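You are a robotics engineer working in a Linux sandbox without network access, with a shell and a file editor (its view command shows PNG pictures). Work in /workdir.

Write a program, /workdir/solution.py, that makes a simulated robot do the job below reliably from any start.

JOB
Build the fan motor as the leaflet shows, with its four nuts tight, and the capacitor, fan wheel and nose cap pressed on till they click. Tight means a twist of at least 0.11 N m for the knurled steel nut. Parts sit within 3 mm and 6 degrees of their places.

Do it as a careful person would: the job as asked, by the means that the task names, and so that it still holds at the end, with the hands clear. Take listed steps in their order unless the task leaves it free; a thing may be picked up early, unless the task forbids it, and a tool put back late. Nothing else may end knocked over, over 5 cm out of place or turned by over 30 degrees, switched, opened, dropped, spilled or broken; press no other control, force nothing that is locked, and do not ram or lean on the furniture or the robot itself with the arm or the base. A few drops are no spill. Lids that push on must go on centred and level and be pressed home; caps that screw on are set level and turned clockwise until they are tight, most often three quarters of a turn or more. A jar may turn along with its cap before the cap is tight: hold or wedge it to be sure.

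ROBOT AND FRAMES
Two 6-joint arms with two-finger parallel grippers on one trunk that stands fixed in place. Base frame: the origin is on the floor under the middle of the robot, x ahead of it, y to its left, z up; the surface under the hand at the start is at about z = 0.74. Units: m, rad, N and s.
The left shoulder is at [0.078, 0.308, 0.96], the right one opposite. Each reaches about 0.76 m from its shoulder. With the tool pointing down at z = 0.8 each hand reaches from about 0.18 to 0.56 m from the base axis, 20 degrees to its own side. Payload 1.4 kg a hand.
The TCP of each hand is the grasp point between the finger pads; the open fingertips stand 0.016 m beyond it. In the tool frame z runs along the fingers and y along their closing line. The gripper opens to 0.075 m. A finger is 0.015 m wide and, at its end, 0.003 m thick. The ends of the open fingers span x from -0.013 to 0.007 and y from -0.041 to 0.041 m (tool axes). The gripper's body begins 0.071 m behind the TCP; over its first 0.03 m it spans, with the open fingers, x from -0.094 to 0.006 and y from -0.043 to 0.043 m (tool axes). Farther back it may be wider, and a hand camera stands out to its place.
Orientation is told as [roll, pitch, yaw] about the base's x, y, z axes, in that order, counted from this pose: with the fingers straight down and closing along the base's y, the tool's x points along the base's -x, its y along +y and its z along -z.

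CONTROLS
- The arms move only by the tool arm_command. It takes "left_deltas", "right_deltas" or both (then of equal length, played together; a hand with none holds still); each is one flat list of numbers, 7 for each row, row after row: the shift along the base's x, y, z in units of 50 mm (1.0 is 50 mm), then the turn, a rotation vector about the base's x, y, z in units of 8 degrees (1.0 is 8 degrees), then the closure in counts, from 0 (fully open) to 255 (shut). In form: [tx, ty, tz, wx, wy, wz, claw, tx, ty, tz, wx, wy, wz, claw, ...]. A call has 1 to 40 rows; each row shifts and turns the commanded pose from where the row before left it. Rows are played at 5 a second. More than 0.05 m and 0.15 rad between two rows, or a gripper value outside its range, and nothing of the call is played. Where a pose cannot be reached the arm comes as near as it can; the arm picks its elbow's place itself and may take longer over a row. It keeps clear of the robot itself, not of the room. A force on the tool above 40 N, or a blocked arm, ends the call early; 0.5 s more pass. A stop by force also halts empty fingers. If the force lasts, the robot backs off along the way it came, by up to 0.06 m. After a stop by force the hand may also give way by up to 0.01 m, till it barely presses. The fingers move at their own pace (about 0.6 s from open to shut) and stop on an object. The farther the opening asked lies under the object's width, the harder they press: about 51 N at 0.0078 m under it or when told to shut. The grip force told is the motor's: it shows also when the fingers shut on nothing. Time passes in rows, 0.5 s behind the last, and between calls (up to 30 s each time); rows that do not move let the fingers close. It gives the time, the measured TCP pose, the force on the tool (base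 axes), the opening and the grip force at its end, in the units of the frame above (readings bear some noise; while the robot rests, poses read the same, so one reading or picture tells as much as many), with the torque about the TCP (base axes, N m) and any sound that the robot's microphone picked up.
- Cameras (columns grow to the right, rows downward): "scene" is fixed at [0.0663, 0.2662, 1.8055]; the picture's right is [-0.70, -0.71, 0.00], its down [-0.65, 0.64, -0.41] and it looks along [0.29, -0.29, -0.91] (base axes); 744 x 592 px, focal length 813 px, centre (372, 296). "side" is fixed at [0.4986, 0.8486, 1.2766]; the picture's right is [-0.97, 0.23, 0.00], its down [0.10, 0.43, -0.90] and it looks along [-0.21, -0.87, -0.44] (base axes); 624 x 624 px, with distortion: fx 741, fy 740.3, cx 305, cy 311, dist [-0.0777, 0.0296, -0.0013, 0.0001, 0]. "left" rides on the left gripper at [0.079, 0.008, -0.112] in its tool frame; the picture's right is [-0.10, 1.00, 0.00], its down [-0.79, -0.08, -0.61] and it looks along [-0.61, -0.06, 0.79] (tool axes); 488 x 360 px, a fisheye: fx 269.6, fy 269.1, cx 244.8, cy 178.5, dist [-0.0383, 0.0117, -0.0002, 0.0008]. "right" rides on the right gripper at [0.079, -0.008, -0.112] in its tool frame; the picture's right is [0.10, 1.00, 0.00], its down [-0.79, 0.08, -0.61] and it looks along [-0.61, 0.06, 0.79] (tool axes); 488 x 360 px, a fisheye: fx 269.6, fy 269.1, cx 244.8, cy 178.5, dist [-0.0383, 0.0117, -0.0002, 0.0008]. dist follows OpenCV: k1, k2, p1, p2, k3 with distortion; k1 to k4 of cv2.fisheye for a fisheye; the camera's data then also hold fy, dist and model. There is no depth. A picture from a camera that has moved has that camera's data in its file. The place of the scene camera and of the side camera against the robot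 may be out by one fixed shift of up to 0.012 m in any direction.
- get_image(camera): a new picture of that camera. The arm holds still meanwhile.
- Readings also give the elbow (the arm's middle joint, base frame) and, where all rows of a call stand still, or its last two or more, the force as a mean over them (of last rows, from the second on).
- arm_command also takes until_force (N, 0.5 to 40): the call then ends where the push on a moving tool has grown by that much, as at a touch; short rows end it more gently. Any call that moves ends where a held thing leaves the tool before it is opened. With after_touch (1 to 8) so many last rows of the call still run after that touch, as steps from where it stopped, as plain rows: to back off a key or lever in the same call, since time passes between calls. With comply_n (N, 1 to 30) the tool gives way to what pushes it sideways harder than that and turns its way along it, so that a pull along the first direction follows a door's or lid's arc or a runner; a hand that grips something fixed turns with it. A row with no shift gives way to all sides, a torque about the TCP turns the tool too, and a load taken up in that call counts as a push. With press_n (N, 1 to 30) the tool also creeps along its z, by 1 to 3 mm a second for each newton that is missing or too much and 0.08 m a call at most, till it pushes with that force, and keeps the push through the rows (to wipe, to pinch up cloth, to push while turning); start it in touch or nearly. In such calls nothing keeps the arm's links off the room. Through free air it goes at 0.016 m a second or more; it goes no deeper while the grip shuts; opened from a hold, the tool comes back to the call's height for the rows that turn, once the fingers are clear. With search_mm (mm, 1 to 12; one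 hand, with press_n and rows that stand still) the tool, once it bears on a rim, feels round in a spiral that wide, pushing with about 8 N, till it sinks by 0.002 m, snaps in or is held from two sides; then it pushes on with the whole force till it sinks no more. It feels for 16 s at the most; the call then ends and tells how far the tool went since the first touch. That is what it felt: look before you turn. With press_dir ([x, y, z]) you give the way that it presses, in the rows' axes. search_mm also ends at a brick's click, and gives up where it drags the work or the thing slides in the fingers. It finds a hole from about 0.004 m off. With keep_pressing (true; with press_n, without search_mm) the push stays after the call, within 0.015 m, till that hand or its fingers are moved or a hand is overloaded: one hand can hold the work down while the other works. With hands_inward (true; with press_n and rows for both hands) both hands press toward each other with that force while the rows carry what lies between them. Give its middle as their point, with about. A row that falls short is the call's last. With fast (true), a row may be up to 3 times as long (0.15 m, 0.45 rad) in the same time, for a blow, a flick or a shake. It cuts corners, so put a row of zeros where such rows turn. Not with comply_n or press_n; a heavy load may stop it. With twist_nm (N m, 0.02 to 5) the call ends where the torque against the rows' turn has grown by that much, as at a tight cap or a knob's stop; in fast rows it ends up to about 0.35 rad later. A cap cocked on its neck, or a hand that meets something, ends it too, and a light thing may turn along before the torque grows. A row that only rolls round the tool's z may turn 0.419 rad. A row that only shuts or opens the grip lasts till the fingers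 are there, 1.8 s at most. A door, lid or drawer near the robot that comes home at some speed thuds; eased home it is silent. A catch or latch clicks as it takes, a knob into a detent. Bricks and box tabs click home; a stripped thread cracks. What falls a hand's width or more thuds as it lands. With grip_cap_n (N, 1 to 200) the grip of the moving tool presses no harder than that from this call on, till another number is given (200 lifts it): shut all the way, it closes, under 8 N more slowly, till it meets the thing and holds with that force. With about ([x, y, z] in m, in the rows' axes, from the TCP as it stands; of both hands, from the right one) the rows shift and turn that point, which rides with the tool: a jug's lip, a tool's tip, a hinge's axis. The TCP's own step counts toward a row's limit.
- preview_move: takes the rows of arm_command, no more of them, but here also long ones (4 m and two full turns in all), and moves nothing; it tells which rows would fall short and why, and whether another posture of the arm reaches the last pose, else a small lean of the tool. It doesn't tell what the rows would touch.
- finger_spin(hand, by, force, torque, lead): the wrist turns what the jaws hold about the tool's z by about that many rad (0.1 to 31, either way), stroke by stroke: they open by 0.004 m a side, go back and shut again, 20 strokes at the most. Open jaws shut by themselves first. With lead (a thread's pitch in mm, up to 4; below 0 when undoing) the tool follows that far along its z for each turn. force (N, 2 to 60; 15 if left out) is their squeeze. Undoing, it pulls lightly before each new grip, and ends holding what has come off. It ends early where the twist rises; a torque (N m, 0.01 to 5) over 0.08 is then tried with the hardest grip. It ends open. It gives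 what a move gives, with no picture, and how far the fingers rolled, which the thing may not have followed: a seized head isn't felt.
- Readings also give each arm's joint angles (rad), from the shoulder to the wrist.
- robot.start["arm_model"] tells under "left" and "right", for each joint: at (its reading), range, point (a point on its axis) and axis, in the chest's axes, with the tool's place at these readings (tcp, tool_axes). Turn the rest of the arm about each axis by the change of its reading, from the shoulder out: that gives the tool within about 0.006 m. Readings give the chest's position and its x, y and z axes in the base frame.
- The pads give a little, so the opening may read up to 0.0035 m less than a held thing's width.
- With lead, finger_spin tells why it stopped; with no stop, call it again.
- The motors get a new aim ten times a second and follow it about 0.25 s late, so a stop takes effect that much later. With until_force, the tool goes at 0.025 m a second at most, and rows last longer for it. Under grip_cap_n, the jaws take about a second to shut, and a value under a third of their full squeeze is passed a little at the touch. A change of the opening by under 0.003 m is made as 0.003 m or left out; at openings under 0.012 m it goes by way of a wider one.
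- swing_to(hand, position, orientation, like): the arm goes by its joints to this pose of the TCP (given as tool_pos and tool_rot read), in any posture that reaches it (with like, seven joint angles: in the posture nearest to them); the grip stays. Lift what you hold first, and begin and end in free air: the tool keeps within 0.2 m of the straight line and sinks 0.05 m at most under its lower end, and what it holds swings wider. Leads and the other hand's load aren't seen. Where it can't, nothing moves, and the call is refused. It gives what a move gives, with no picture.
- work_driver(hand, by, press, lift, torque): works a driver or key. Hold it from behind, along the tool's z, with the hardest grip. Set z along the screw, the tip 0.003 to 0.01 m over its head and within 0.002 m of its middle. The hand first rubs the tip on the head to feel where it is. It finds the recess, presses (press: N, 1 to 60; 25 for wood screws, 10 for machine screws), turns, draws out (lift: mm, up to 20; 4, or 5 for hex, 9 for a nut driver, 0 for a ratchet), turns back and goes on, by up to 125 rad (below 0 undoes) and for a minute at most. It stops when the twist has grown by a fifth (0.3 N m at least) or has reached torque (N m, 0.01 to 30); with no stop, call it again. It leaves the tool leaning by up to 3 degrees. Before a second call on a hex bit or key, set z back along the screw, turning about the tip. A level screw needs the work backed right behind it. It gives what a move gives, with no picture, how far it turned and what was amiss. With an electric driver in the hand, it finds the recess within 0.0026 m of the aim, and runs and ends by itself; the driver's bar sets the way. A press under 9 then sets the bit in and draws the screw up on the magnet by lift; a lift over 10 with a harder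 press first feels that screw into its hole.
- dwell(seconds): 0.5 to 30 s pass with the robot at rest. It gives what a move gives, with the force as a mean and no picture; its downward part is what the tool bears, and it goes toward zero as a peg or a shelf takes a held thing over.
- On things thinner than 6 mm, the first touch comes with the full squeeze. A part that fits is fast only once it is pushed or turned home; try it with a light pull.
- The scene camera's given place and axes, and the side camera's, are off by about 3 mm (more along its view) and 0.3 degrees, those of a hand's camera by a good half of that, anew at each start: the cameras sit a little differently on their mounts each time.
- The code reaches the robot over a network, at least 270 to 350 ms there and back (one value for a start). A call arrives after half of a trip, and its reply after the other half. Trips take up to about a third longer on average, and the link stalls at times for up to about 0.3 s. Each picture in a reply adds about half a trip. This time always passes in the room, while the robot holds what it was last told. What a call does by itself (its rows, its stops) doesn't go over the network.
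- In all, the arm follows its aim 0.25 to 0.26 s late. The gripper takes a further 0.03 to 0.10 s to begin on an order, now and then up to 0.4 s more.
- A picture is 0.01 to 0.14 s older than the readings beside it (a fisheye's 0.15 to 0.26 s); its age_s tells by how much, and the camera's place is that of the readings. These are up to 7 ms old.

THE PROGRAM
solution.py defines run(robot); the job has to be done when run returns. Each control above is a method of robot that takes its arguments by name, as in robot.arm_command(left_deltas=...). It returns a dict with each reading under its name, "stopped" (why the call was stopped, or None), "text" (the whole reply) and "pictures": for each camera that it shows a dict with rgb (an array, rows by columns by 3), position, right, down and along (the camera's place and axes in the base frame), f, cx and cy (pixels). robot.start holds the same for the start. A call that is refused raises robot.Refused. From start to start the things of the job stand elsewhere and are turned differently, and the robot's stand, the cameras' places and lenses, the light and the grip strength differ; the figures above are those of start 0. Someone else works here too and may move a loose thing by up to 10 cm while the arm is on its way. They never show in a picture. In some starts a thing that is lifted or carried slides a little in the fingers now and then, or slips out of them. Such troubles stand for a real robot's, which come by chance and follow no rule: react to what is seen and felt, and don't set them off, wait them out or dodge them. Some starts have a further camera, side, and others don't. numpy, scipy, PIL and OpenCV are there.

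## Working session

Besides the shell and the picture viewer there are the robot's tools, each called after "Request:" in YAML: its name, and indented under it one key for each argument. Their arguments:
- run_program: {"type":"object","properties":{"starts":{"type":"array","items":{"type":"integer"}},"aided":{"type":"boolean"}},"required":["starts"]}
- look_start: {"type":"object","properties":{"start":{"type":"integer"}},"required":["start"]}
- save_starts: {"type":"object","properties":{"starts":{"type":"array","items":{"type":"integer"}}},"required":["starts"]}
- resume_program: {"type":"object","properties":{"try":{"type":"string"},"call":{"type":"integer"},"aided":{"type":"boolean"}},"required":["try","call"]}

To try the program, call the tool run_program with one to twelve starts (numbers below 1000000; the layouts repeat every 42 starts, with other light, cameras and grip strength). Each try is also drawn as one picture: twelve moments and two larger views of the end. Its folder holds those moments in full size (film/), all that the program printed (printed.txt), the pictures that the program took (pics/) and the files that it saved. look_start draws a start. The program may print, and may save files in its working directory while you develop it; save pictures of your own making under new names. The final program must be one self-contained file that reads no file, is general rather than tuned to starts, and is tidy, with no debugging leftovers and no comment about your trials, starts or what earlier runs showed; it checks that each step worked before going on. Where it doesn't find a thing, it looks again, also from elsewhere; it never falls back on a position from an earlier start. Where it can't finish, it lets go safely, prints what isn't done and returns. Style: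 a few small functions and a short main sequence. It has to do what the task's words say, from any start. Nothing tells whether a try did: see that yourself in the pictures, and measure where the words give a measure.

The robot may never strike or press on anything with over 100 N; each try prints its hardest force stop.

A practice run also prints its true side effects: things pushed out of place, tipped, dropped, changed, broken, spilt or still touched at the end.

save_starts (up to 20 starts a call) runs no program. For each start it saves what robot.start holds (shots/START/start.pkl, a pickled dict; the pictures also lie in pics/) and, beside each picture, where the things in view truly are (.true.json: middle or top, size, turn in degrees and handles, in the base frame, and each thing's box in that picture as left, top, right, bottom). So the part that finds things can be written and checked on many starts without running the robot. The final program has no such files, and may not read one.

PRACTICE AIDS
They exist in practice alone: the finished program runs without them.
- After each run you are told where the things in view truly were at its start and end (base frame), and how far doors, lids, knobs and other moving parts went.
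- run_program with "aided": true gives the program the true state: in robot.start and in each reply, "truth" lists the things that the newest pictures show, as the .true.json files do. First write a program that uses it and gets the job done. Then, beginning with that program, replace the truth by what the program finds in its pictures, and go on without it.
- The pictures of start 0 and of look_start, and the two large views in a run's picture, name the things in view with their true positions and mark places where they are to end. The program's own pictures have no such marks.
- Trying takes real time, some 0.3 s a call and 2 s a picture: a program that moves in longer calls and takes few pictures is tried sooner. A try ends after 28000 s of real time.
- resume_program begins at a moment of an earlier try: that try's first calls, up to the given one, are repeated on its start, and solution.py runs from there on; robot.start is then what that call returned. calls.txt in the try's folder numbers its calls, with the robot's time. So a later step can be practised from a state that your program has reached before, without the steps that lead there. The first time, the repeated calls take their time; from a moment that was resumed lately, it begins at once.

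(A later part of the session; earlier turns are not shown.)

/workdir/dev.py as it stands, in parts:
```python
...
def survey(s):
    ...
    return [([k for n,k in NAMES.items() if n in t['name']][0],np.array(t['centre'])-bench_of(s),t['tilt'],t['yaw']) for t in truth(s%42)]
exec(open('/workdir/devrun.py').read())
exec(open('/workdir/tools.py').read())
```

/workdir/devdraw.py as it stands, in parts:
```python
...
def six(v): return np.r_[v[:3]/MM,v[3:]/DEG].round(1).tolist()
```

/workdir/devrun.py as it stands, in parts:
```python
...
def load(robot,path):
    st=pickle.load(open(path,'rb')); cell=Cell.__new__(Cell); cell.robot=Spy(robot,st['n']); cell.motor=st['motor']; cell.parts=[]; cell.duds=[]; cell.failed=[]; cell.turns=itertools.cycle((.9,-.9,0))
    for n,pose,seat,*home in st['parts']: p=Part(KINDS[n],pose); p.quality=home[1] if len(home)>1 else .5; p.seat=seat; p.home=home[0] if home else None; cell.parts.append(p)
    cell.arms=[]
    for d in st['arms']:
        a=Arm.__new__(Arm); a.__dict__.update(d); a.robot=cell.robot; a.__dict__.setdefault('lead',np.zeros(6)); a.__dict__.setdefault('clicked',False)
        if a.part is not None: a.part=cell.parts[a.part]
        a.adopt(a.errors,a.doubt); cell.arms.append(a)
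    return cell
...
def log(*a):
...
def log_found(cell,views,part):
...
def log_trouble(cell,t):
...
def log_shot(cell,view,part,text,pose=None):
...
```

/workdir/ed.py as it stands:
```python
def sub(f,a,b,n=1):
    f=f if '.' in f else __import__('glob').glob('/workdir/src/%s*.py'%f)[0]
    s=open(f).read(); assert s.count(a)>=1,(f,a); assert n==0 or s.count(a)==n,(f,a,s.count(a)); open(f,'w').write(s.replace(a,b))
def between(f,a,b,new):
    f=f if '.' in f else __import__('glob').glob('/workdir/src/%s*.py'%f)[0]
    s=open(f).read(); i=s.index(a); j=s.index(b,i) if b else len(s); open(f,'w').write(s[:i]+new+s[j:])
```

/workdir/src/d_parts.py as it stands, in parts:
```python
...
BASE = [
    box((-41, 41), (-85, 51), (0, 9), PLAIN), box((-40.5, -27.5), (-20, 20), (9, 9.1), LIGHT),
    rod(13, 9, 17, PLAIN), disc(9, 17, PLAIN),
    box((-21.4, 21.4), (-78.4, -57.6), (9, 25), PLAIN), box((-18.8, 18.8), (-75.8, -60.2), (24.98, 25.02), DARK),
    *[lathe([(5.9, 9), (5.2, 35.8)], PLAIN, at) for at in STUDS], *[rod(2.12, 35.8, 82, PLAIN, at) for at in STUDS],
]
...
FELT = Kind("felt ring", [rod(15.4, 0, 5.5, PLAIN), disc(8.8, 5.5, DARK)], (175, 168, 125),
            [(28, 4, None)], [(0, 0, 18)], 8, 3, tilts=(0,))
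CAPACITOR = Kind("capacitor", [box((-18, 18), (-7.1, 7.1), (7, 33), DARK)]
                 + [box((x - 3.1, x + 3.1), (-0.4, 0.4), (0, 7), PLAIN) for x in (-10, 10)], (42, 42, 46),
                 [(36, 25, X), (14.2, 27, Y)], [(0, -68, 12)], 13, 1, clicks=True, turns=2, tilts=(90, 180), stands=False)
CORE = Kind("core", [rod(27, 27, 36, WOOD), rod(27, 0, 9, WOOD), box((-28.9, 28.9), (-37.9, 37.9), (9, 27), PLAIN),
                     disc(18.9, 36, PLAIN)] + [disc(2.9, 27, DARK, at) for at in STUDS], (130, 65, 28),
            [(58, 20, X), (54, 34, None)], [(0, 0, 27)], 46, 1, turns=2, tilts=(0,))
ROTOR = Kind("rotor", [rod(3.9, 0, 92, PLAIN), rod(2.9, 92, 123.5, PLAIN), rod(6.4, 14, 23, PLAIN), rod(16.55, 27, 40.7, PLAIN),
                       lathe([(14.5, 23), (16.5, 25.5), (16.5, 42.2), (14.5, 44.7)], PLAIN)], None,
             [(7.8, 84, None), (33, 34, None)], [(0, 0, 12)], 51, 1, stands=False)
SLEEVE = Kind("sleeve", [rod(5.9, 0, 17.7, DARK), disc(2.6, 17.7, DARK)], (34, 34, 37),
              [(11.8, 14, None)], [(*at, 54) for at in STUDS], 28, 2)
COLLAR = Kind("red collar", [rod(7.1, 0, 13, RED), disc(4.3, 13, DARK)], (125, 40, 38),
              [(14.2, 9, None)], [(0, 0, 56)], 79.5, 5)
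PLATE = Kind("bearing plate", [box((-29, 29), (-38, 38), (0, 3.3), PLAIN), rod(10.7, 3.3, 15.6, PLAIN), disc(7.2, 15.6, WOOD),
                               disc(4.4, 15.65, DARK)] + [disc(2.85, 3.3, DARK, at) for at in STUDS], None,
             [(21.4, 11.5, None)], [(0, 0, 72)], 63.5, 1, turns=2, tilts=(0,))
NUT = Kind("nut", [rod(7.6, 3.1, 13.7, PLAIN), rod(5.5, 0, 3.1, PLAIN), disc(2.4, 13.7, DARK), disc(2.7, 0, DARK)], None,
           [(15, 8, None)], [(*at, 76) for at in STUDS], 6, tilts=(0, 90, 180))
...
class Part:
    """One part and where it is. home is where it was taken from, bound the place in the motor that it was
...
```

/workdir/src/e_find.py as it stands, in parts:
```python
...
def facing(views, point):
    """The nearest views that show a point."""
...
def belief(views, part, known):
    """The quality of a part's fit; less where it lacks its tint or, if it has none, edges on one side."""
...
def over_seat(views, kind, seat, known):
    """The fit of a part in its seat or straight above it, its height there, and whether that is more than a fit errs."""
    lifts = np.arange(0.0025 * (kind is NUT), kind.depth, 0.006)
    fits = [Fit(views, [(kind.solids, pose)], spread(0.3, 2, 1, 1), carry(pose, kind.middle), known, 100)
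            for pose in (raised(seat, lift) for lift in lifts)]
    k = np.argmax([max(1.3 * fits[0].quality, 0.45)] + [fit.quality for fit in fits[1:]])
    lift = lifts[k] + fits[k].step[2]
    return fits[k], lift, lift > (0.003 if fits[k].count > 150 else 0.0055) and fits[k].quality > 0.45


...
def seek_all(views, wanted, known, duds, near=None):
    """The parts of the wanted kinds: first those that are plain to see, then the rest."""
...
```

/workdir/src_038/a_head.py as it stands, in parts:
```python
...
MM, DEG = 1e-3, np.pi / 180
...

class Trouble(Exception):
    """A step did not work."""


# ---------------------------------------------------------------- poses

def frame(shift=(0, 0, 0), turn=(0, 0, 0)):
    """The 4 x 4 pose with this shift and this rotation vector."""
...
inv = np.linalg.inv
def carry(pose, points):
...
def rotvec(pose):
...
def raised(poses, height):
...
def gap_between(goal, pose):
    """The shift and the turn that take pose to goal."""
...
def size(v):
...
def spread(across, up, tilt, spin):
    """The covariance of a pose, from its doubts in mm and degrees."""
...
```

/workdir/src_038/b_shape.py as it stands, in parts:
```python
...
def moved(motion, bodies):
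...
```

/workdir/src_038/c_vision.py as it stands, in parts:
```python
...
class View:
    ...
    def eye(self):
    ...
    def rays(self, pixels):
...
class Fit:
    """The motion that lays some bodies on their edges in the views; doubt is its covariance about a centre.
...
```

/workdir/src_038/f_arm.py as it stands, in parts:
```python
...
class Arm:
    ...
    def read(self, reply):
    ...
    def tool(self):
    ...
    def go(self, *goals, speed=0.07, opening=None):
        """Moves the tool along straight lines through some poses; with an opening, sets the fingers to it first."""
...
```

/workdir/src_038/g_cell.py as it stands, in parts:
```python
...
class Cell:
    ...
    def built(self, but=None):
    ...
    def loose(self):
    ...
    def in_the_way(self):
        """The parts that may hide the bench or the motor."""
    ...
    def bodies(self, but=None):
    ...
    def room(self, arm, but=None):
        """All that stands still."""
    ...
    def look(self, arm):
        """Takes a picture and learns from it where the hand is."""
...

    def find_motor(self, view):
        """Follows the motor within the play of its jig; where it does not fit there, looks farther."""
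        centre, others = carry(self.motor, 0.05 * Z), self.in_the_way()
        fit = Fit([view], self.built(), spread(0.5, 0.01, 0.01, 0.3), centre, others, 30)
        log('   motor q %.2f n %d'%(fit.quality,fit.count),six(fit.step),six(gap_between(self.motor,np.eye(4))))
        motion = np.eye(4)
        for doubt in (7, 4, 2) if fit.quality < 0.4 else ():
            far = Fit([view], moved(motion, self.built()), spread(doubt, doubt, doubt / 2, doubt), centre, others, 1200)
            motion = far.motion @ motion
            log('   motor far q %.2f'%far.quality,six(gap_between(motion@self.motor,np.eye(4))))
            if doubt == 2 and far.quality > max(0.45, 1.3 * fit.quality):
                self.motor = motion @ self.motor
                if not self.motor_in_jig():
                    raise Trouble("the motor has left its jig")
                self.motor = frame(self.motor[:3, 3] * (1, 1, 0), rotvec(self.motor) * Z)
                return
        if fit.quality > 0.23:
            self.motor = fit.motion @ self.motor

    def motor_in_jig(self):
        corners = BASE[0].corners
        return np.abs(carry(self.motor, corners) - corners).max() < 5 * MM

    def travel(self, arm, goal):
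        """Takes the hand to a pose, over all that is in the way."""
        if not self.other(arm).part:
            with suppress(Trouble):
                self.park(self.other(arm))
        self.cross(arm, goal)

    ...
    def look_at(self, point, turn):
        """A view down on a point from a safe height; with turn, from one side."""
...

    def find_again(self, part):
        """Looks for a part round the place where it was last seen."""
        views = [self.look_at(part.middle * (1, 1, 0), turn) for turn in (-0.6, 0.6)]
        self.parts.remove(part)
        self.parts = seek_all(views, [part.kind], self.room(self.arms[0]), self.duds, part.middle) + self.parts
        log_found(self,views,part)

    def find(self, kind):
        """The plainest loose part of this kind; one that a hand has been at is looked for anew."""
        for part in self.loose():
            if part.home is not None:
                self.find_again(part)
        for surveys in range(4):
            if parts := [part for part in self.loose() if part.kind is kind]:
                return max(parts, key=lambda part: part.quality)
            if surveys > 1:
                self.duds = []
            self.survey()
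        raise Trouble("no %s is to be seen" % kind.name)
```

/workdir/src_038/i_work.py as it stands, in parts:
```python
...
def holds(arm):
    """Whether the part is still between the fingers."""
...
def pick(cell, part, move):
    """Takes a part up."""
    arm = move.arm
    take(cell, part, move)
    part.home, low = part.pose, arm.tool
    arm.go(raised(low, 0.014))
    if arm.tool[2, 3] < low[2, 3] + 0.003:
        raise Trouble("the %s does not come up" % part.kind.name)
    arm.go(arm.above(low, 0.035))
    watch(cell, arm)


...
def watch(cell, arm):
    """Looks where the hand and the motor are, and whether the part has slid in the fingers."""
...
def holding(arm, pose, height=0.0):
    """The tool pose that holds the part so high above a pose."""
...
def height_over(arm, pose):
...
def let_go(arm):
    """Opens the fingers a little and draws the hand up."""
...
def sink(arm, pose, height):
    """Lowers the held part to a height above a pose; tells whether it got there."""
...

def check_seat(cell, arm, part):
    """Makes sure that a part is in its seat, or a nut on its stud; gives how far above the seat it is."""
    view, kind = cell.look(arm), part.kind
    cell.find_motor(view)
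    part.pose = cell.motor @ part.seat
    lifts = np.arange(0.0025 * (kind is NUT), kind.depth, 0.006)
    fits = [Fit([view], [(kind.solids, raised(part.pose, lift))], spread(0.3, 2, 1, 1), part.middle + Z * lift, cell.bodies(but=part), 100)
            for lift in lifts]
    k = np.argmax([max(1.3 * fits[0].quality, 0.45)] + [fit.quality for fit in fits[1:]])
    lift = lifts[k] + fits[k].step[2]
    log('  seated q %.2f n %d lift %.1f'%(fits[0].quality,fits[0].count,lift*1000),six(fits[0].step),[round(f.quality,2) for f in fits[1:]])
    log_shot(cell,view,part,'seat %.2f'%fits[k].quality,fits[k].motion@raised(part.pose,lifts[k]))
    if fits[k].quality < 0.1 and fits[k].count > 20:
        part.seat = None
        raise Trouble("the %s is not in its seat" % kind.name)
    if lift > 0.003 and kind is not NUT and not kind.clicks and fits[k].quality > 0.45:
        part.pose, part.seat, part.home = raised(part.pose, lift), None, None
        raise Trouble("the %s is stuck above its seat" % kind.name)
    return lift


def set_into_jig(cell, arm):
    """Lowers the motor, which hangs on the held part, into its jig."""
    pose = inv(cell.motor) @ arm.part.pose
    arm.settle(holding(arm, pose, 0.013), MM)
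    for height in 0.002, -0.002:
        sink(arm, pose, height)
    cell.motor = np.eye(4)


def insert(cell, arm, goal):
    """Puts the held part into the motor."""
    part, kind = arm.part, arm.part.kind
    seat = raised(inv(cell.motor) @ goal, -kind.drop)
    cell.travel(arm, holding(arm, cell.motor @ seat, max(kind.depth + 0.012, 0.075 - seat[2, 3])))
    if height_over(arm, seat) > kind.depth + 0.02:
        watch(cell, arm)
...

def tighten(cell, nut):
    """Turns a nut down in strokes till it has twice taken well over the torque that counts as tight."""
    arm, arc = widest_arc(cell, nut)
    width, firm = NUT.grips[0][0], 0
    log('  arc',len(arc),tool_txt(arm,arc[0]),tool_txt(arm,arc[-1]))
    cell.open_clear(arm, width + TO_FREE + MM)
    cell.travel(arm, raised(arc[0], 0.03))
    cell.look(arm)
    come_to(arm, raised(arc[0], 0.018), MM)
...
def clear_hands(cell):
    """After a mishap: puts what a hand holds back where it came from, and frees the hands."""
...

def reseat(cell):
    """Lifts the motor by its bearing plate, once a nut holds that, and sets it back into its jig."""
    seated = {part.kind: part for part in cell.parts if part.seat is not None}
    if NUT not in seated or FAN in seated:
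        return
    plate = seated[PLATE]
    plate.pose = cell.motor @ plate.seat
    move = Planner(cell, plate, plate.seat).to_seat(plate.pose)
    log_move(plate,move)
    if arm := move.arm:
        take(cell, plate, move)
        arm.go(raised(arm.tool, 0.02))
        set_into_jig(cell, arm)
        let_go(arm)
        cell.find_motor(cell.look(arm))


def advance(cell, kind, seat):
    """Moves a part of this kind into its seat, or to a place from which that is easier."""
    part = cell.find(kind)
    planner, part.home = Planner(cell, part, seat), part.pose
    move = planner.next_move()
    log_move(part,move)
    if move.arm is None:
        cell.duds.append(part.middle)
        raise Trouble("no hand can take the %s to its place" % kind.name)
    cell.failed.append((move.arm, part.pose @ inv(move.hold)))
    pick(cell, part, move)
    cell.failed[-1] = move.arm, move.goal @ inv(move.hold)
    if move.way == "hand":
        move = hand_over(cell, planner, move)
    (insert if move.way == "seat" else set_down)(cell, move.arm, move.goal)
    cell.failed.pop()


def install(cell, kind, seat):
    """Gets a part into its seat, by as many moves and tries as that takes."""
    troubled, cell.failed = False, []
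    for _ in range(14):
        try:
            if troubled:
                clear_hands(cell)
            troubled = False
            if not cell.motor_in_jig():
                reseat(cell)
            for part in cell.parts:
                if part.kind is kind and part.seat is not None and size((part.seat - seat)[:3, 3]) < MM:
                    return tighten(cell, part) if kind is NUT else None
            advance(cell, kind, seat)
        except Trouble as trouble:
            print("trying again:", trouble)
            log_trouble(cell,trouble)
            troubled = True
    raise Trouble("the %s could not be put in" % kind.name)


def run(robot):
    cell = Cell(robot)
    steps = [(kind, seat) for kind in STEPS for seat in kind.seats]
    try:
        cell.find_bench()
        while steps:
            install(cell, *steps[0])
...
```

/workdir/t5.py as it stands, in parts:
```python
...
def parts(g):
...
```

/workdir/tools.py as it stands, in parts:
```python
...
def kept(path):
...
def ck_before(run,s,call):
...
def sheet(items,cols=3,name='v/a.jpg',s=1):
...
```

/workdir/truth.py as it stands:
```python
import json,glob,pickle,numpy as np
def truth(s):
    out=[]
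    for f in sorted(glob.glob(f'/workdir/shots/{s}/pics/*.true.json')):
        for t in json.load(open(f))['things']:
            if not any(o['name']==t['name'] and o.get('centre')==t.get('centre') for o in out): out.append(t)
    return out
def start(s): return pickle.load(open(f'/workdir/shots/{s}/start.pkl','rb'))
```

```bash
cd /workdir && cat > e2.py <<'E'
from ed import *
sub('a_head','''class Trouble(Exception):
    """A step did not work."""
''','''class Trouble(Exception):
    """A step did not work."""


class Lost(Trouble):
    """A part is nowhere to be seen."""
''')
between('g_cell','    def find_again(self, part):','# ----' if False else '','''    def find_again(self, part):
        """Looks for a part round the place where it was last seen; first in its seat, if it was over that."""
        views = [self.look_at(part.middle * (1, 1, 0), turn) for turn in (-0.6, 0.6)]
        self.parts.remove(part)
        kind, known = part.kind, self.room(self.arms[0])
        if part.bound is not None and size((part.pose - self.motor @ part.bound)[:2, 3]) < 0.02:
            fit, lift, caught = over_seat(views, kind, self.motor @ part.bound, known)
            there = Part(kind, raised(self.motor @ part.bound, lift), fit)
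            log('  in seat?',kind.name,'%.2f %.2f lift %.1f'%(fit.quality,belief(views,there,known),lift*1000))
            if belief(views, there, known) > 0.3:
                there.quality, there.bound = 1, part.bound
                there.seat = None if caught or kind.clicks or kind is NUT else part.bound
                return self.parts.append(there)
        self.parts = seek_all(views, [kind], known, self.duds, part.middle) + self.parts
        log_found(self,views,part)

    def find(self, kind):
        """The plainest loose part of this kind."""
        for surveys in range(5):
            if parts := [part for part in self.loose() if part.kind is kind]:
                return max(parts, key=lambda part: part.quality)
            if surveys > 1:
                self.duds = []
            if surveys < 4:
                self.survey()
        raise Lost("no %s is to be seen" % kind.name)


''')
between('g_cell','    def find_motor(self, view):','    def travel(','''    def find_motor(self, view):
        """Follows the motor within the play of its jig; where it does not fit there, looks farther."""
        centre, others = carry(self.motor, 0.05 * Z), self.in_the_way()
        fit = Fit([view], self.built(), spread(0.5, 0.01, 0.01, 0.3), centre, others, 30)
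        log('   motor q %.2f n %d'%(fit.quality,fit.count),six(fit.step),six(gap_between(self.motor,np.eye(4))))
        if fit.quality < 0.4:
            motion = np.eye(4)
            for doubt in 7, 4, 2:
                far = Fit([view], moved(motion, self.built()), spread(doubt, doubt, doubt / 2, doubt), centre, others, 1200)
                motion = far.motion @ motion
            log('   motor far q %.2f'%far.quality,six(gap_between(motion@self.motor,np.eye(4))))
            if far.quality > max(0.43, 1.2 * fit.quality):
                return self.move_motor(motion @ self.motor)
        if fit.quality > 0.23:
            self.motor = fit.motion @ self.motor

    def move_motor(self, pose):
        """Takes the motor to have this pose; level, unless it has ridden up on its jig."""
        before, corners = self.motor, BASE[0].corners
        level = frame(pose[:3, 3] * (1, 1, 0), rotvec(pose) * Z)
        self.motor = level if np.abs(carry(pose, corners) - carry(level, corners)).max() < 3.5 * MM else pose
        if np.abs(carry(self.motor, corners) - carry(before, corners)).max() > 5 * MM:
            raise Trouble("the motor has moved")

''')
between('i_work','def check_seat(','def tighten(','''def check_seat(cell, arm, part):
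    """Makes sure that a part is in its seat, or a nut on its stud; gives how far above the seat it is."""
    view, kind = cell.look(arm), part.kind
    cell.find_motor(view)
    fit, lift, caught = over_seat([view], kind, cell.motor @ part.seat, cell.bodies(but=part))
    part.pose = raised(cell.motor @ part.seat, lift)
    log('  seated q %.2f n %d lift %.1f'%(fit.quality,fit.count,lift*1000),six(fit.step))
    log_shot(cell,view,part,'seat %.2f'%fit.quality)
    if fit.quality < 0.1 and fit.count > 20 or caught and kind is not NUT and not kind.clicks:
        part.seat = None
        raise Trouble("the %s is not in its seat" % kind.name)
    return lift


def insert(cell, arm, goal):
    """Puts the held part into the motor."""
    part, kind, motor = arm.part, arm.part.kind, cell.motor
    part.bound = seat = raised(inv(motor) @ goal, -kind.drop)
    cell.travel(arm, holding(arm, motor @ seat, max(kind.depth + 0.012, 0.075 - seat[2, 3])))
    if height_over(arm, motor @ seat) > kind.depth + 0.02:
        watch(cell, arm)
        arm.go(holding(arm, cell.motor @ seat, kind.depth + 0.012), speed=0.04)
    try:
        (start_nut if kind is NUT else lower)(cell, arm, seat)
    except Trouble:
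        if (cell.motor - motor)[2, 3] < 0.005 or not holds(arm) or height_over(arm, cell.motor @ seat) > min(kind.depth, 0.01):
            raise
        cell.motor = motor  # the part sits so fast that the motor has come up with it
        for height in 0.002, -0.002:
            sink(arm, motor @ seat, height)
    part.seat = seat
    let_go(arm)
    check_seat(cell, arm, part)


''')
between('i_work','def reseat(','def advance(','')
between('i_work','def install(','def run(','''def install(cell, kind, seat):
    """Gets a part into its seat, by as many moves and tries as that takes."""
    troubled, cell.failed = False, []
    for _ in range(14):
        try:
            if troubled:
                clear_hands(cell)
            troubled = False
            for part in cell.loose():
                if part.home is not None:
                    cell.find_again(part)
            for part in cell.parts:
                if part.kind is kind and part.seat is not None and size((part.seat - seat)[:3, 3]) < MM:
                    return tighten(cell, part) if kind is NUT else None
            advance(cell, kind, seat)
        except Lost:
            raise
        except Trouble as trouble:
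            print("trying again:", trouble)
            log_trouble(cell,trouble)
            troubled = True
    raise Trouble("the %s could not be put in" % kind.name)


''')
sub('i_work','''    if arm.tool[2, 3] < low[2, 3] + 0.003:
        raise''','''    if arm.tool[2, 3] < low[2, 3] + 0.003 and part.kind is not CORE:  # the core's weight alone holds the arm down
        raise''')
E
python3 e2.py; grep -n "part.pose = arm.tool @ arm.hold\|arm.part.pose" src/*.py; cat > t92.py <<'E'
exec(open('dev.py').read())
for run,s,n,k,j in (('035',186,304,SLEEVE,None),('035',204,148,FELT,0),('037',66,147,FELT,0),('038',114,147,FELT,0),('038',99,118,FELT,0),('038',124,204,CAPACITOR,0),('038',124,230,CAPACITOR,0),('038',120,89,CAPACITOR,0),('037',59,709,NUT,None),('038',120,576,NUT,None),('038',112,431,SLEEVE,None),('035',292,258,ROTOR,0),('035',292,258,COLLAR,0),('038',112,431,PLATE,0)):
    vs=kept(f'runs/{run}_start{s}/views_{n}.pkl')
    vs=[v for v in vs if size(carry(v.pose,Z*0)[:2]+v.rays([244,150])[:2]*v.eye[2]/-v.rays([244,150])[2])<.13]
    vs=facing(vs,Z*.05)[:2]; cell=ck_before(run,s,n); txt=''
    for x in k.seats:
        me=[p for p in cell.parts if p.seat is not None and size((p.seat-x)[:3,3])<MM]
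        cell.parts=[p for p in cell.parts if p.seat is not None]
        known=cell.bodies(but=me[0] if me else None)
        fit,lift,st=over_seat(vs,k,cell.motor@x,known); there=Part(k,raised(cell.motor@x,lift),fit)
        txt+=' | %s q%.2f n%d lift %.1f belief %.2f'%('IN' if me else 'out',fit.quality,fit.count,lift*1000,belief(vs,there,known))
    print(run,s,n,k.name,txt)
E
timeout 500 python3 t92.py 2>&1 | tail -70
```

```text
src/i_work.py:150:        arm.part.pose = arm.tool @ arm.hold
src/i_work.py:231:            if height_over(arm, pose) < kind.drop + 0.004 and size((arm.part.pose - pose)[:2, 3]) < 0.004:
035 186 304 sleeve  | IN q0.67 n40 lift 1.0 belief 0.54 | out q0.63 n40 lift 0.6 belief 0.50 | out q0.23 n21 lift 2.0 belief 0.05 | out q0.18 n43 lift 4.5 belief 0.01
035 204 148 felt ring  | IN q0.70 n78 lift -0.6 belief 0.62
037 66 147 felt ring  | out q0.54 n62 lift -5.1 belief 0.30
038 114 147 felt ring  | out q0.78 n103 lift -1.8 belief 0.72
038 99 118 felt ring  | out q0.56 n64 lift -5.4 belief 0.33
038 124 204 capacitor  | out q0.32 n39 lift -2.6 belief 0.25
038 124 230 capacitor  | out q0.39 n34 lift 1.6 belief 0.30
038 120 89 capacitor  | out q0.68 n7 lift 13.7 belief 0.00
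037 59 709 nut  | IN q0.59 n31 lift -0.2 belief 0.44 | IN q0.66 n60 lift 0.3 belief 0.56 | out q0.34 n16 lift 1.4 belief 0.13 | out q0.19 n50 lift 1.6 belief 0.16
038 120 576 nut  | out q0.27 n21 lift 1.0 belief 0.18 | IN q0.62 n39 lift 3.5 belief 0.49 | out q0.00 n0 lift 2.5 belief 0.00 | out q0.21 n48 lift 3.2 belief 0.17
038 112 431 sleeve  | IN q0.43 n9 lift -0.0 belief 0.20 | IN q0.58 n29 lift 1.0 belief 0.43 | IN q0.00 n0 lift 0.0 belief 0.00 | out q0.17 n31 lift 1.7 belief 0.13
035 292 258 rotor  | out q0.23 n76 lift 1.9 belief 0.21
035 292 258 red collar  | out q0.14 n32 lift 1.2 belief 0.00
038 112 431 bearing plate  | out q0.26 n144 lift -0.9 belief 0.24
```

```bash
cd /workdir && python3 - <<'E'
from ed import *
sub('g_cell','if belief(views, there, known) > 0.3:','if belief(views, there, known) > 0.35 and lift > -0.003:')
between('g_cell','        for surveys in range(5):','','''        for surveys in itertools.count():
            if parts := [part for part in self.loose() if part.kind is kind]:
                return max(parts, key=lambda part: part.quality)
            if surveys == 4:
                raise Lost("no %s is to be seen" % kind.name)
            if surveys > 1:
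                self.duds = []
            self.survey()


''')
E
grep -l "left the tool\|slipped from" runs/0[23]*/log.txt | while read f; do echo "## $f"; grep -E "^(=====|TROUBLE|  again|  HEARD|FAILED)" $f | grep -B2 -A4 "left the tool\|slipped from" | cut -c1-140; done 2>&1 | head -120
```

```text
## runs/031_start2/log.txt
FAILED Traceback (most recent call last):
===== 02ring
TROUBLE the left arm stopped in row 1 (left hand): the held thing left the tool; the commanded pose is now the measured one call 68
  again felt ring at [-10.0, 140.0, 11.0] tilt 0 yaw 1 q 0.56
===== 03core
TROUBLE the core is not where it was call 107
  again none q 0.56
## runs/032_start2/log.txt
  HEARD snap call 170
===== 02ring
TROUBLE the left arm stopped in row 1 (left hand): the held thing left the tool; the commanded pose is now the measured one call 184
  again felt ring at [-10.0, 140.0, 11.0] tilt 0 yaw 0 q 0.61
===== 03core
===== 04rotor
===== 05collar
## runs/033_start258/log.txt
FAILED Traceback (most recent call last):
===== 02ring
TROUBLE the left arm stopped in row 1 (left hand): the held thing left the tool; the commanded pose is now the measured one call 96
  again none q 0.55
TROUBLE the felt ring is not where it was call 159
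  again none q 0.60
TROUBLE the fingers missed the felt ring call 199
  again felt ring at [-12.0, 146.0, 6.0] tilt 6 yaw 0 q 0.55
TROUBLE the left arm stopped in row 1 (left hand): the held thing left the tool; the commanded pose is now the measured one call 213
FAILED Traceback (most recent call last):
===== 03core
  again felt ring at [-14.0, 148.0, 7.0] tilt 5 yaw 0 q 0.55
===== 04rotor
## runs/035_start175/log.txt
TROUBLE a nut does not get tight call 568
===== 13nut
TROUBLE the right arm stopped in row 12 (right hand): the held thing left the tool; the commanded pose is now the measured one call 681
TROUBLE the right arm stopped in row 13 (right hand): the held thing left the tool; the commanded pose is now the measured one call 722
TROUBLE a nut came off its stud call 747
  again nut at [48.0, -184.0, 8.0] tilt 89 yaw 82 q 0.31
TROUBLE the nut is not where it was call 759
  again nut at [49.0, -157.0, 7.0] tilt 90 yaw 91 q 0.30
## runs/035_start204/log.txt
===== 03core
  HEARD thud call 137
TROUBLE the left arm stopped in row 18 (left hand): the held thing left the tool; the commanded pose is now the measured one call 138
  again core at [-67.0, 71.0, 18.0] tilt 0 yaw 145 q 0.33
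TROUBLE the core is not where it was call 151
  again none q 0.35
TROUBLE the core is not where it was call 238
## runs/035_start226/log.txt
===== 09sleeve
===== 10plate
TROUBLE the right arm stopped in row 6 (right hand): the held thing left the tool; the commanded pose is now the measured one call 363
  again bearing plate at [57.0, -169.0, 10.0] tilt 0 yaw 0 q 0.72
===== 11nut
===== 12nut
TROUBLE a nut does not get tight call 592
## runs/035_start292/log.txt
===== 10plate
===== 11nut
TROUBLE the right arm stopped in row 8 (right hand): the held thing left the tool; the commanded pose is now the measured one call 588
===== 12nut
===== 13nut
===== 14nut
===== 15wheel
## runs/036_start246/log.txt
  again nut at [-170.0, -468.0, -2.0] tilt 0 yaw 0 q 0.64
TROUBLE a nut does not go on its stud call 450
TROUBLE the right arm stopped in row 32 (right hand): the held thing left the tool; the commanded pose is now the measured one call 455
  again nut at [-193.0, -435.0, -6.0] tilt 179 yaw 0 q 0.52
  again nut at [-109.0, -215.0, 7.0] tilt 89 yaw 49 q 0.44
  again nut at [-149.0, -162.0, 8.0] tilt 0 yaw 0 q 0.65
FAILED Traceback (most recent call last):
## runs/037_start66/log.txt
  HEARD snap call 117
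===== 02ring
TROUBLE the right arm stopped in row 2 (right hand): the held thing left the tool; the commanded pose is now the measured one call 132
  again felt ring at [-9.0, 140.0, 10.0] tilt 0 yaw 0 q 0.66
===== 03core
===== 04rotor
===== 05collar
## runs/038_start114/log.txt
===== 02ring
TROUBLE the felt ring is stuck above its seat call 117
TROUBLE the left arm stopped in row 1 (left hand): the held thing left the tool; the commanded pose is now the measured one call 131
  again none q 0.59
TROUBLE no felt ring is to be seen call 259
TROUBLE no felt ring is to be seen call 372
TROUBLE no felt ring is to be seen call 487
## runs/038_start124/log.txt
===== 01capacitor
  again none q 0.57
TROUBLE the right arm stopped in row 1 (right hand): the held thing left the tool; the commanded pose is now the measured one call 195
  again none q 0.74
TROUBLE no capacitor is to be seen call 308
TROUBLE no capacitor is to be seen call 414
TROUBLE no capacitor is to be seen call 520
## runs/038_start99/log.txt
  HEARD snap call 79
===== 02ring
TROUBLE the right arm stopped in row 5 (right hand): the held thing left the tool; the commanded pose is now the measured one call 102
  again felt ring at [-9.0, 140.0, 10.0] tilt 1 yaw 0 q 0.66
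===== 03core
===== 04rotor
===== 05collar
```

```bash
cd /workdir && cat > t93.py <<'E'
exec(open('dev.py').read())
sheet([('035',204,c) for c in (135,143,146,150,237)],3)
E
python3 t93.py; sed -n '/===== 03/,/call 151/p' runs/035_start204/log.txt | grep -v "look q" | cut -c1-200 | tail -22
```

```text
   cross ends [ 6.6 20. ] margin 2.0 top 0.250
   cross ends [20.  16.6] margin 2.0 top 0.250
  refit core q 0.61 n 376 [1.0, 0.0, -0.2, 0.1, -0.0, -0.1]
   settle [0.5, -0.4, -0.7] lead [-0.1  0.1 -0.2 -0.  -0.   0.2]
  refit core q 0.61 n 385 [-0.0, -0.4, -0.0, 0.0, 0.0, -0.4]
   settle [0.1, -0.0, -0.9] lead [-0.1  0.2 -0.1 -0.2 -0.1  0.1]
  gap 54.0 force 52.3
  refit core q 0.61 n 383 [0.3, -0.2, 0.3, 0.0, 0.1, -0.0]
  hold off plan [-0.1, -0.0, 0.7, -0.0, 0.0, -0.0]
  watch firm 0.61 n 382 [0.0, -0.0, 0.0, -0.1, -0.3, 0.0] slid 0.62 [0.3, -0.2, -0.1, -0.2, -0.4, 0.3]
   cross ends [20. 20.] margin 2.0 top 0.196
  HEARD thud call 137
TROUBLE the left arm stopped in row 18 (left hand): the held thing left the tool; the commanded pose is now the measured one call 138
CHECKPOINT trouble138 call 138 t 370.9 real 816 cpu 167
   cross ends [20. 20.] margin 2.0 top 0.248
   cross ends [20. 20.] margin 2.0 top 0.249
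   cross ends [20. 20.] margin 2.0 top 0.234
  again core at [-67.0, 71.0, 18.0] tilt 0 yaw 145 q 0.33
MOVE seat 3.0 core at [-67.0, 71.0, 18.0] tilt 0 yaw 145 right head 55 lean 25 q [0.5, 0.7, -0.0, 0.4, 0.2, -0.4] -> right head 89 lean 25 q [0.3, 1.0, -0.6, 1.0, 0.4, -1.2] 
   cross ends [20.  16.1] margin 2.0 top 0.180
  refit core q 0.27 n 331 [-0.9, 1.1, -0.0, -0.1, 0.0, 2.1]
TROUBLE the core is not where it was call 151
```

View /workdir/v/a.jpg

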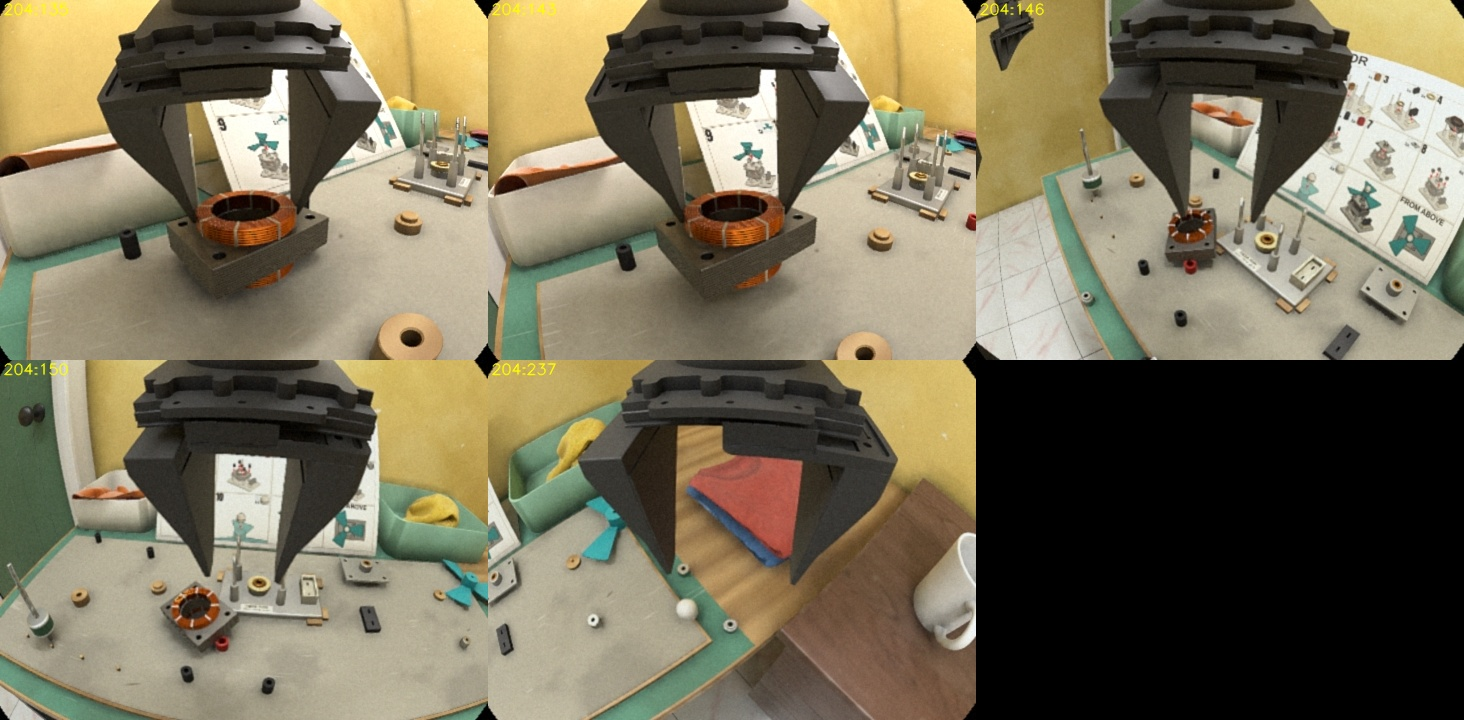

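```bash
cd /workdir && python3 - <<'E'
from ed import *
sub('e_find','''its height there, and whether that is more than a fit errs."""''','''its height there, and whether it is caught on its way down."""''')
sub('e_find','''    return fits[k], lift, lift > (0.003 if fits[k].count > 150 else 0.0055) and fits[k].quality > 0.45
''','''    sure = 0.003 if fits[k].count > 150 else 0.0055  # small parts tell their height less well
    return fits[k], lift, kind is not NUT and lift > sure and fits[k].quality > 0.45
''')
sub('g_cell','None if caught or kind.clicks or kind is NUT else part.bound','None if caught or kind.clicks else part.bound')
sub('i_work','or caught and kind is not NUT and not kind.clicks:','or caught and not kind.clicks:')
between('i_work','''        if (cell.motor - motor)[2, 3] < 0.005''','''    part.seat = seat
''','''        inside = holds(arm) and height_over(arm, cell.motor @ seat) < min(kind.depth, 0.01)
        if inside and (cell.motor - motor)[2, 3] > 0.005:  # the part sits so fast that the motor has come up with it
            cell.motor = motor
            for height in 0.002, -0.002:
                sink(arm, motor @ seat, height)
        elif not (kind.clicks and arm.clicked):
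            raise
''')
sub('i_work','''        except Trouble as trouble:
            print("trying again:"''','''        except (Trouble, cell.robot.Refused) as trouble:
            print("trying again:"''')
sub('devrun.py','p.seat=seat; p.home','p.seat=p.bound=seat; p.home')
E
python3 t84.py 038 2>&1 | cut -c1-220 | tail -14; for s in 91 99 102 103 115 116 120; do echo "## $s"; grep -E "^(=====|  press|  eased|  hover)" runs/038_start$s/log.txt | awk '/=====/{k=$2} k~/capac|wheel|cap/ && !/=====/{a[k]=a[k] " " $1 ($1=="press"?$2:"") ; if($1=="eased")a[k]=a[k] ":" $NF} END{for(k in a)print k,a[k]}' | sed 's/press//g'; done
```

```text
start102 l   30..-119 l35 q3  -0.3  -0.2 q4  1.1  1.0 | l0 5.0 turns 6.0 endlift 0.02 | err 3.0 z -1.6..1.0 look 1.3 Mz [0.06, 0.1, 0.12, 0.28, 0.46] mq 0.56 0.53
start103 r   90.. -29 l35 q3  -0.5  -0.5 q4  0.8  0.9 | l0 4.2 turns 6.2 endlift -0.59 | err 3.5 z -1.6..1.7 look 1.2 Mz [0.09, 0.21, 0.07, 0.47, 0.26] mq 0.45 0.45
start109 r   89..  14 l45 q3  -0.5  0.2 q4  0.9  -0.0 | l0 4.8 turns 6.1 endlift -0.05 | err 3.9 z -3.9..0.4 look 2.9 Mz [0.11, 0.16, 0.33, 0.23, 0.39] mq 0.48 0.50
start112 r   90..  15 l45 q3  -0.6  0.3 q4  1.0  -0.1 | l0 4.7 turns 6.1 endlift 0.01 | err 3.4 z -2.1..1.8 look 1.8 Mz [0.09, 0.14, 0.23, 0.36, 0.33] mq 0.49 0.50
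start115 r   90..  15 l45 q3  -0.5  0.3 q4  1.0  -0.1 | l0 4.9 turns 6.1 endlift -0.05 | err 3.9 z -1.1..2.7 look 3.0 Mz [0.1, 0.16, 0.3, 0.24, 0.28] mq 0.43 0.48
start116 r  104.. -30 l35 q3  0.1  0.4 q4  0.9  0.5 | l0 5.0 turns 6.2 endlift 0.01 | err 2.9 z -0.9..0.7 look 1.0 Mz [0.12, 0.17, 0.41, 0.05, 0.31] mq 0.52 0.52
start119 l  -14.. -89 l50 q3  0.0  -0.4 q4  0.0  0.6 | l0 4.9 turns 6.4 endlift -0.20 | err 3.1 z -0.9..1.8 look 1.1 Mz [0.18, 0.21, 0.25, 0.28, 0.26] mq 0.54 0.52
start120 r   90..  15 l45 q3  -0.6  0.2 q4  1.0  -0.0 | l0 4.9 turns 6.1 endlift 0.02 | err 2.9 z -1.0..0.9 look 1.9 Mz [0.05, 0.12, 0.29, 0.04, 0.44] mq 0.48 0.47
start91 r  120..  30 l30 q3  0.0  0.6 q4  1.1  0.2 | l0 4.5 turns 6.1 endlift -0.44 | err 3.3 z -1.1..0.6 look 1.1 Mz [0.06, 0.11, 0.21, 0.45, 0.4] mq 0.52 0.58
start99 r   89..  14 l10 q3  -0.6  -0.6 q4  1.1  1.0 | l0 4.8 turns 6.1 endlift 0.03 | err 3.5 z -1.8..2.5 look 2.9 Mz [0.15, 0.14, 0.11, 0.4, 0.47] mq 0.50 0.49
## 91
16cap  hover 3 6 9 eased:True
01capacitor  hover 3 6 eased:True
15wheel  hover 3 6 eased:True
## 99
16cap  hover 3 6 9 eased:True
01capacitor  hover 3 6 9 12 eased:True
15wheel  hover hover hover hover 3 6 9 12 15 18 21 24 eased:True
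## 102
16cap  hover 3 6 eased:True
01capacitor  hover 3 6 9 12 eased:True
15wheel  hover 3 6 9 12 15 18 eased:True
## 103
16cap  hover 3 6 9 eased:True
01capacitor  hover 3 6 9 12 15 18 eased:True
15wheel  hover 3 6 9 12 15 18 21 eased:True
## 115
16cap  hover 3 6 9 eased:True
01capacitor  hover 3 6 9 eased:True
15wheel  hover 3 6 9 12 15 18 21 24 27 eased:True
## 116
16cap  hover 3 eased:True
01capacitor  hover 3 6 9 eased:True
15wheel  hover 3 6 9 12 15 18 eased:True
## 120
16cap  hover 3 6 eased:True
01capacitor  hover 3 6 9 eased:True
15wheel  hover hover 3 6 9 12 15 18 21 24 27 30 33 eased:True
```

```bash
cd /workdir && for d in $(ls -dv runs/038_* runs/037_*); do echo -n "$d: "; grep -E "^(=====|  hover|  rubbed|  tug)" $d/log.txt | awk '/=====/{k=$2;o[n++]=k} /hover/{h[k]++} /  rubbed/{r[k]++} END{for(i=0;i<n;i++) if(h[o[i]]>1||r[o[i]]>1) printf "%s h%d r%d; ",o[i],h[o[i]],r[o[i]]; print ""}'; done
```

```text
runs/037_start56: 
runs/037_start59: 
runs/037_start62: 01capacitor h1 r3; 
runs/037_start63: 01capacitor h1 r2; 04rotor h1 r2; 05collar h2 r2; 
runs/037_start64: 01capacitor h2 r3; 
runs/037_start65: 12nut h41 r0; 13nut h6 r0; 
runs/037_start66: 01capacitor h1 r2; 
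runs/037_start69: 01capacitor h3 r5; 05collar h2 r3; 15wheel h5 r6; 
runs/037_start71: 00bush h6 r12; 01capacitor h2 r3; 08sleeve h1 r2; 16cap h1 r2; 
runs/037_start75: 09sleeve h3 r5; 
runs/037_start79: 03core h1 r2; 14nut h2 r0; 
runs/037_start81: 01capacitor h1 r3; 03core h1 r2; 04rotor h1 r3; 
runs/038_start91: 15wheel h1 r10; 
runs/038_start99: 06sleeve h3 r4; 12nut h2 r0; 15wheel h4 r22; 
runs/038_start102: 14nut h2 r0; 
runs/038_start103: 01capacitor h1 r2; 04rotor h2 r3; 10plate h1 r3; 
runs/038_start109: 01capacitor h2 r2; 15wheel h0 r32; 
runs/038_start112: 01capacitor h1 r2; 15wheel h0 r36; 
runs/038_start114: 
runs/038_start115: 05collar h1 r4; 06sleeve h2 r2; 08sleeve h2 r3; 15wheel h1 r2; 
runs/038_start116: 01capacitor h1 r2; 15wheel h1 r2; 
runs/038_start119: 15wheel h0 r36; 
runs/038_start120: 05collar h1 r4; 08sleeve h2 r6; 10plate h1 r3; 15wheel h2 r6; 
runs/038_start124: 
```

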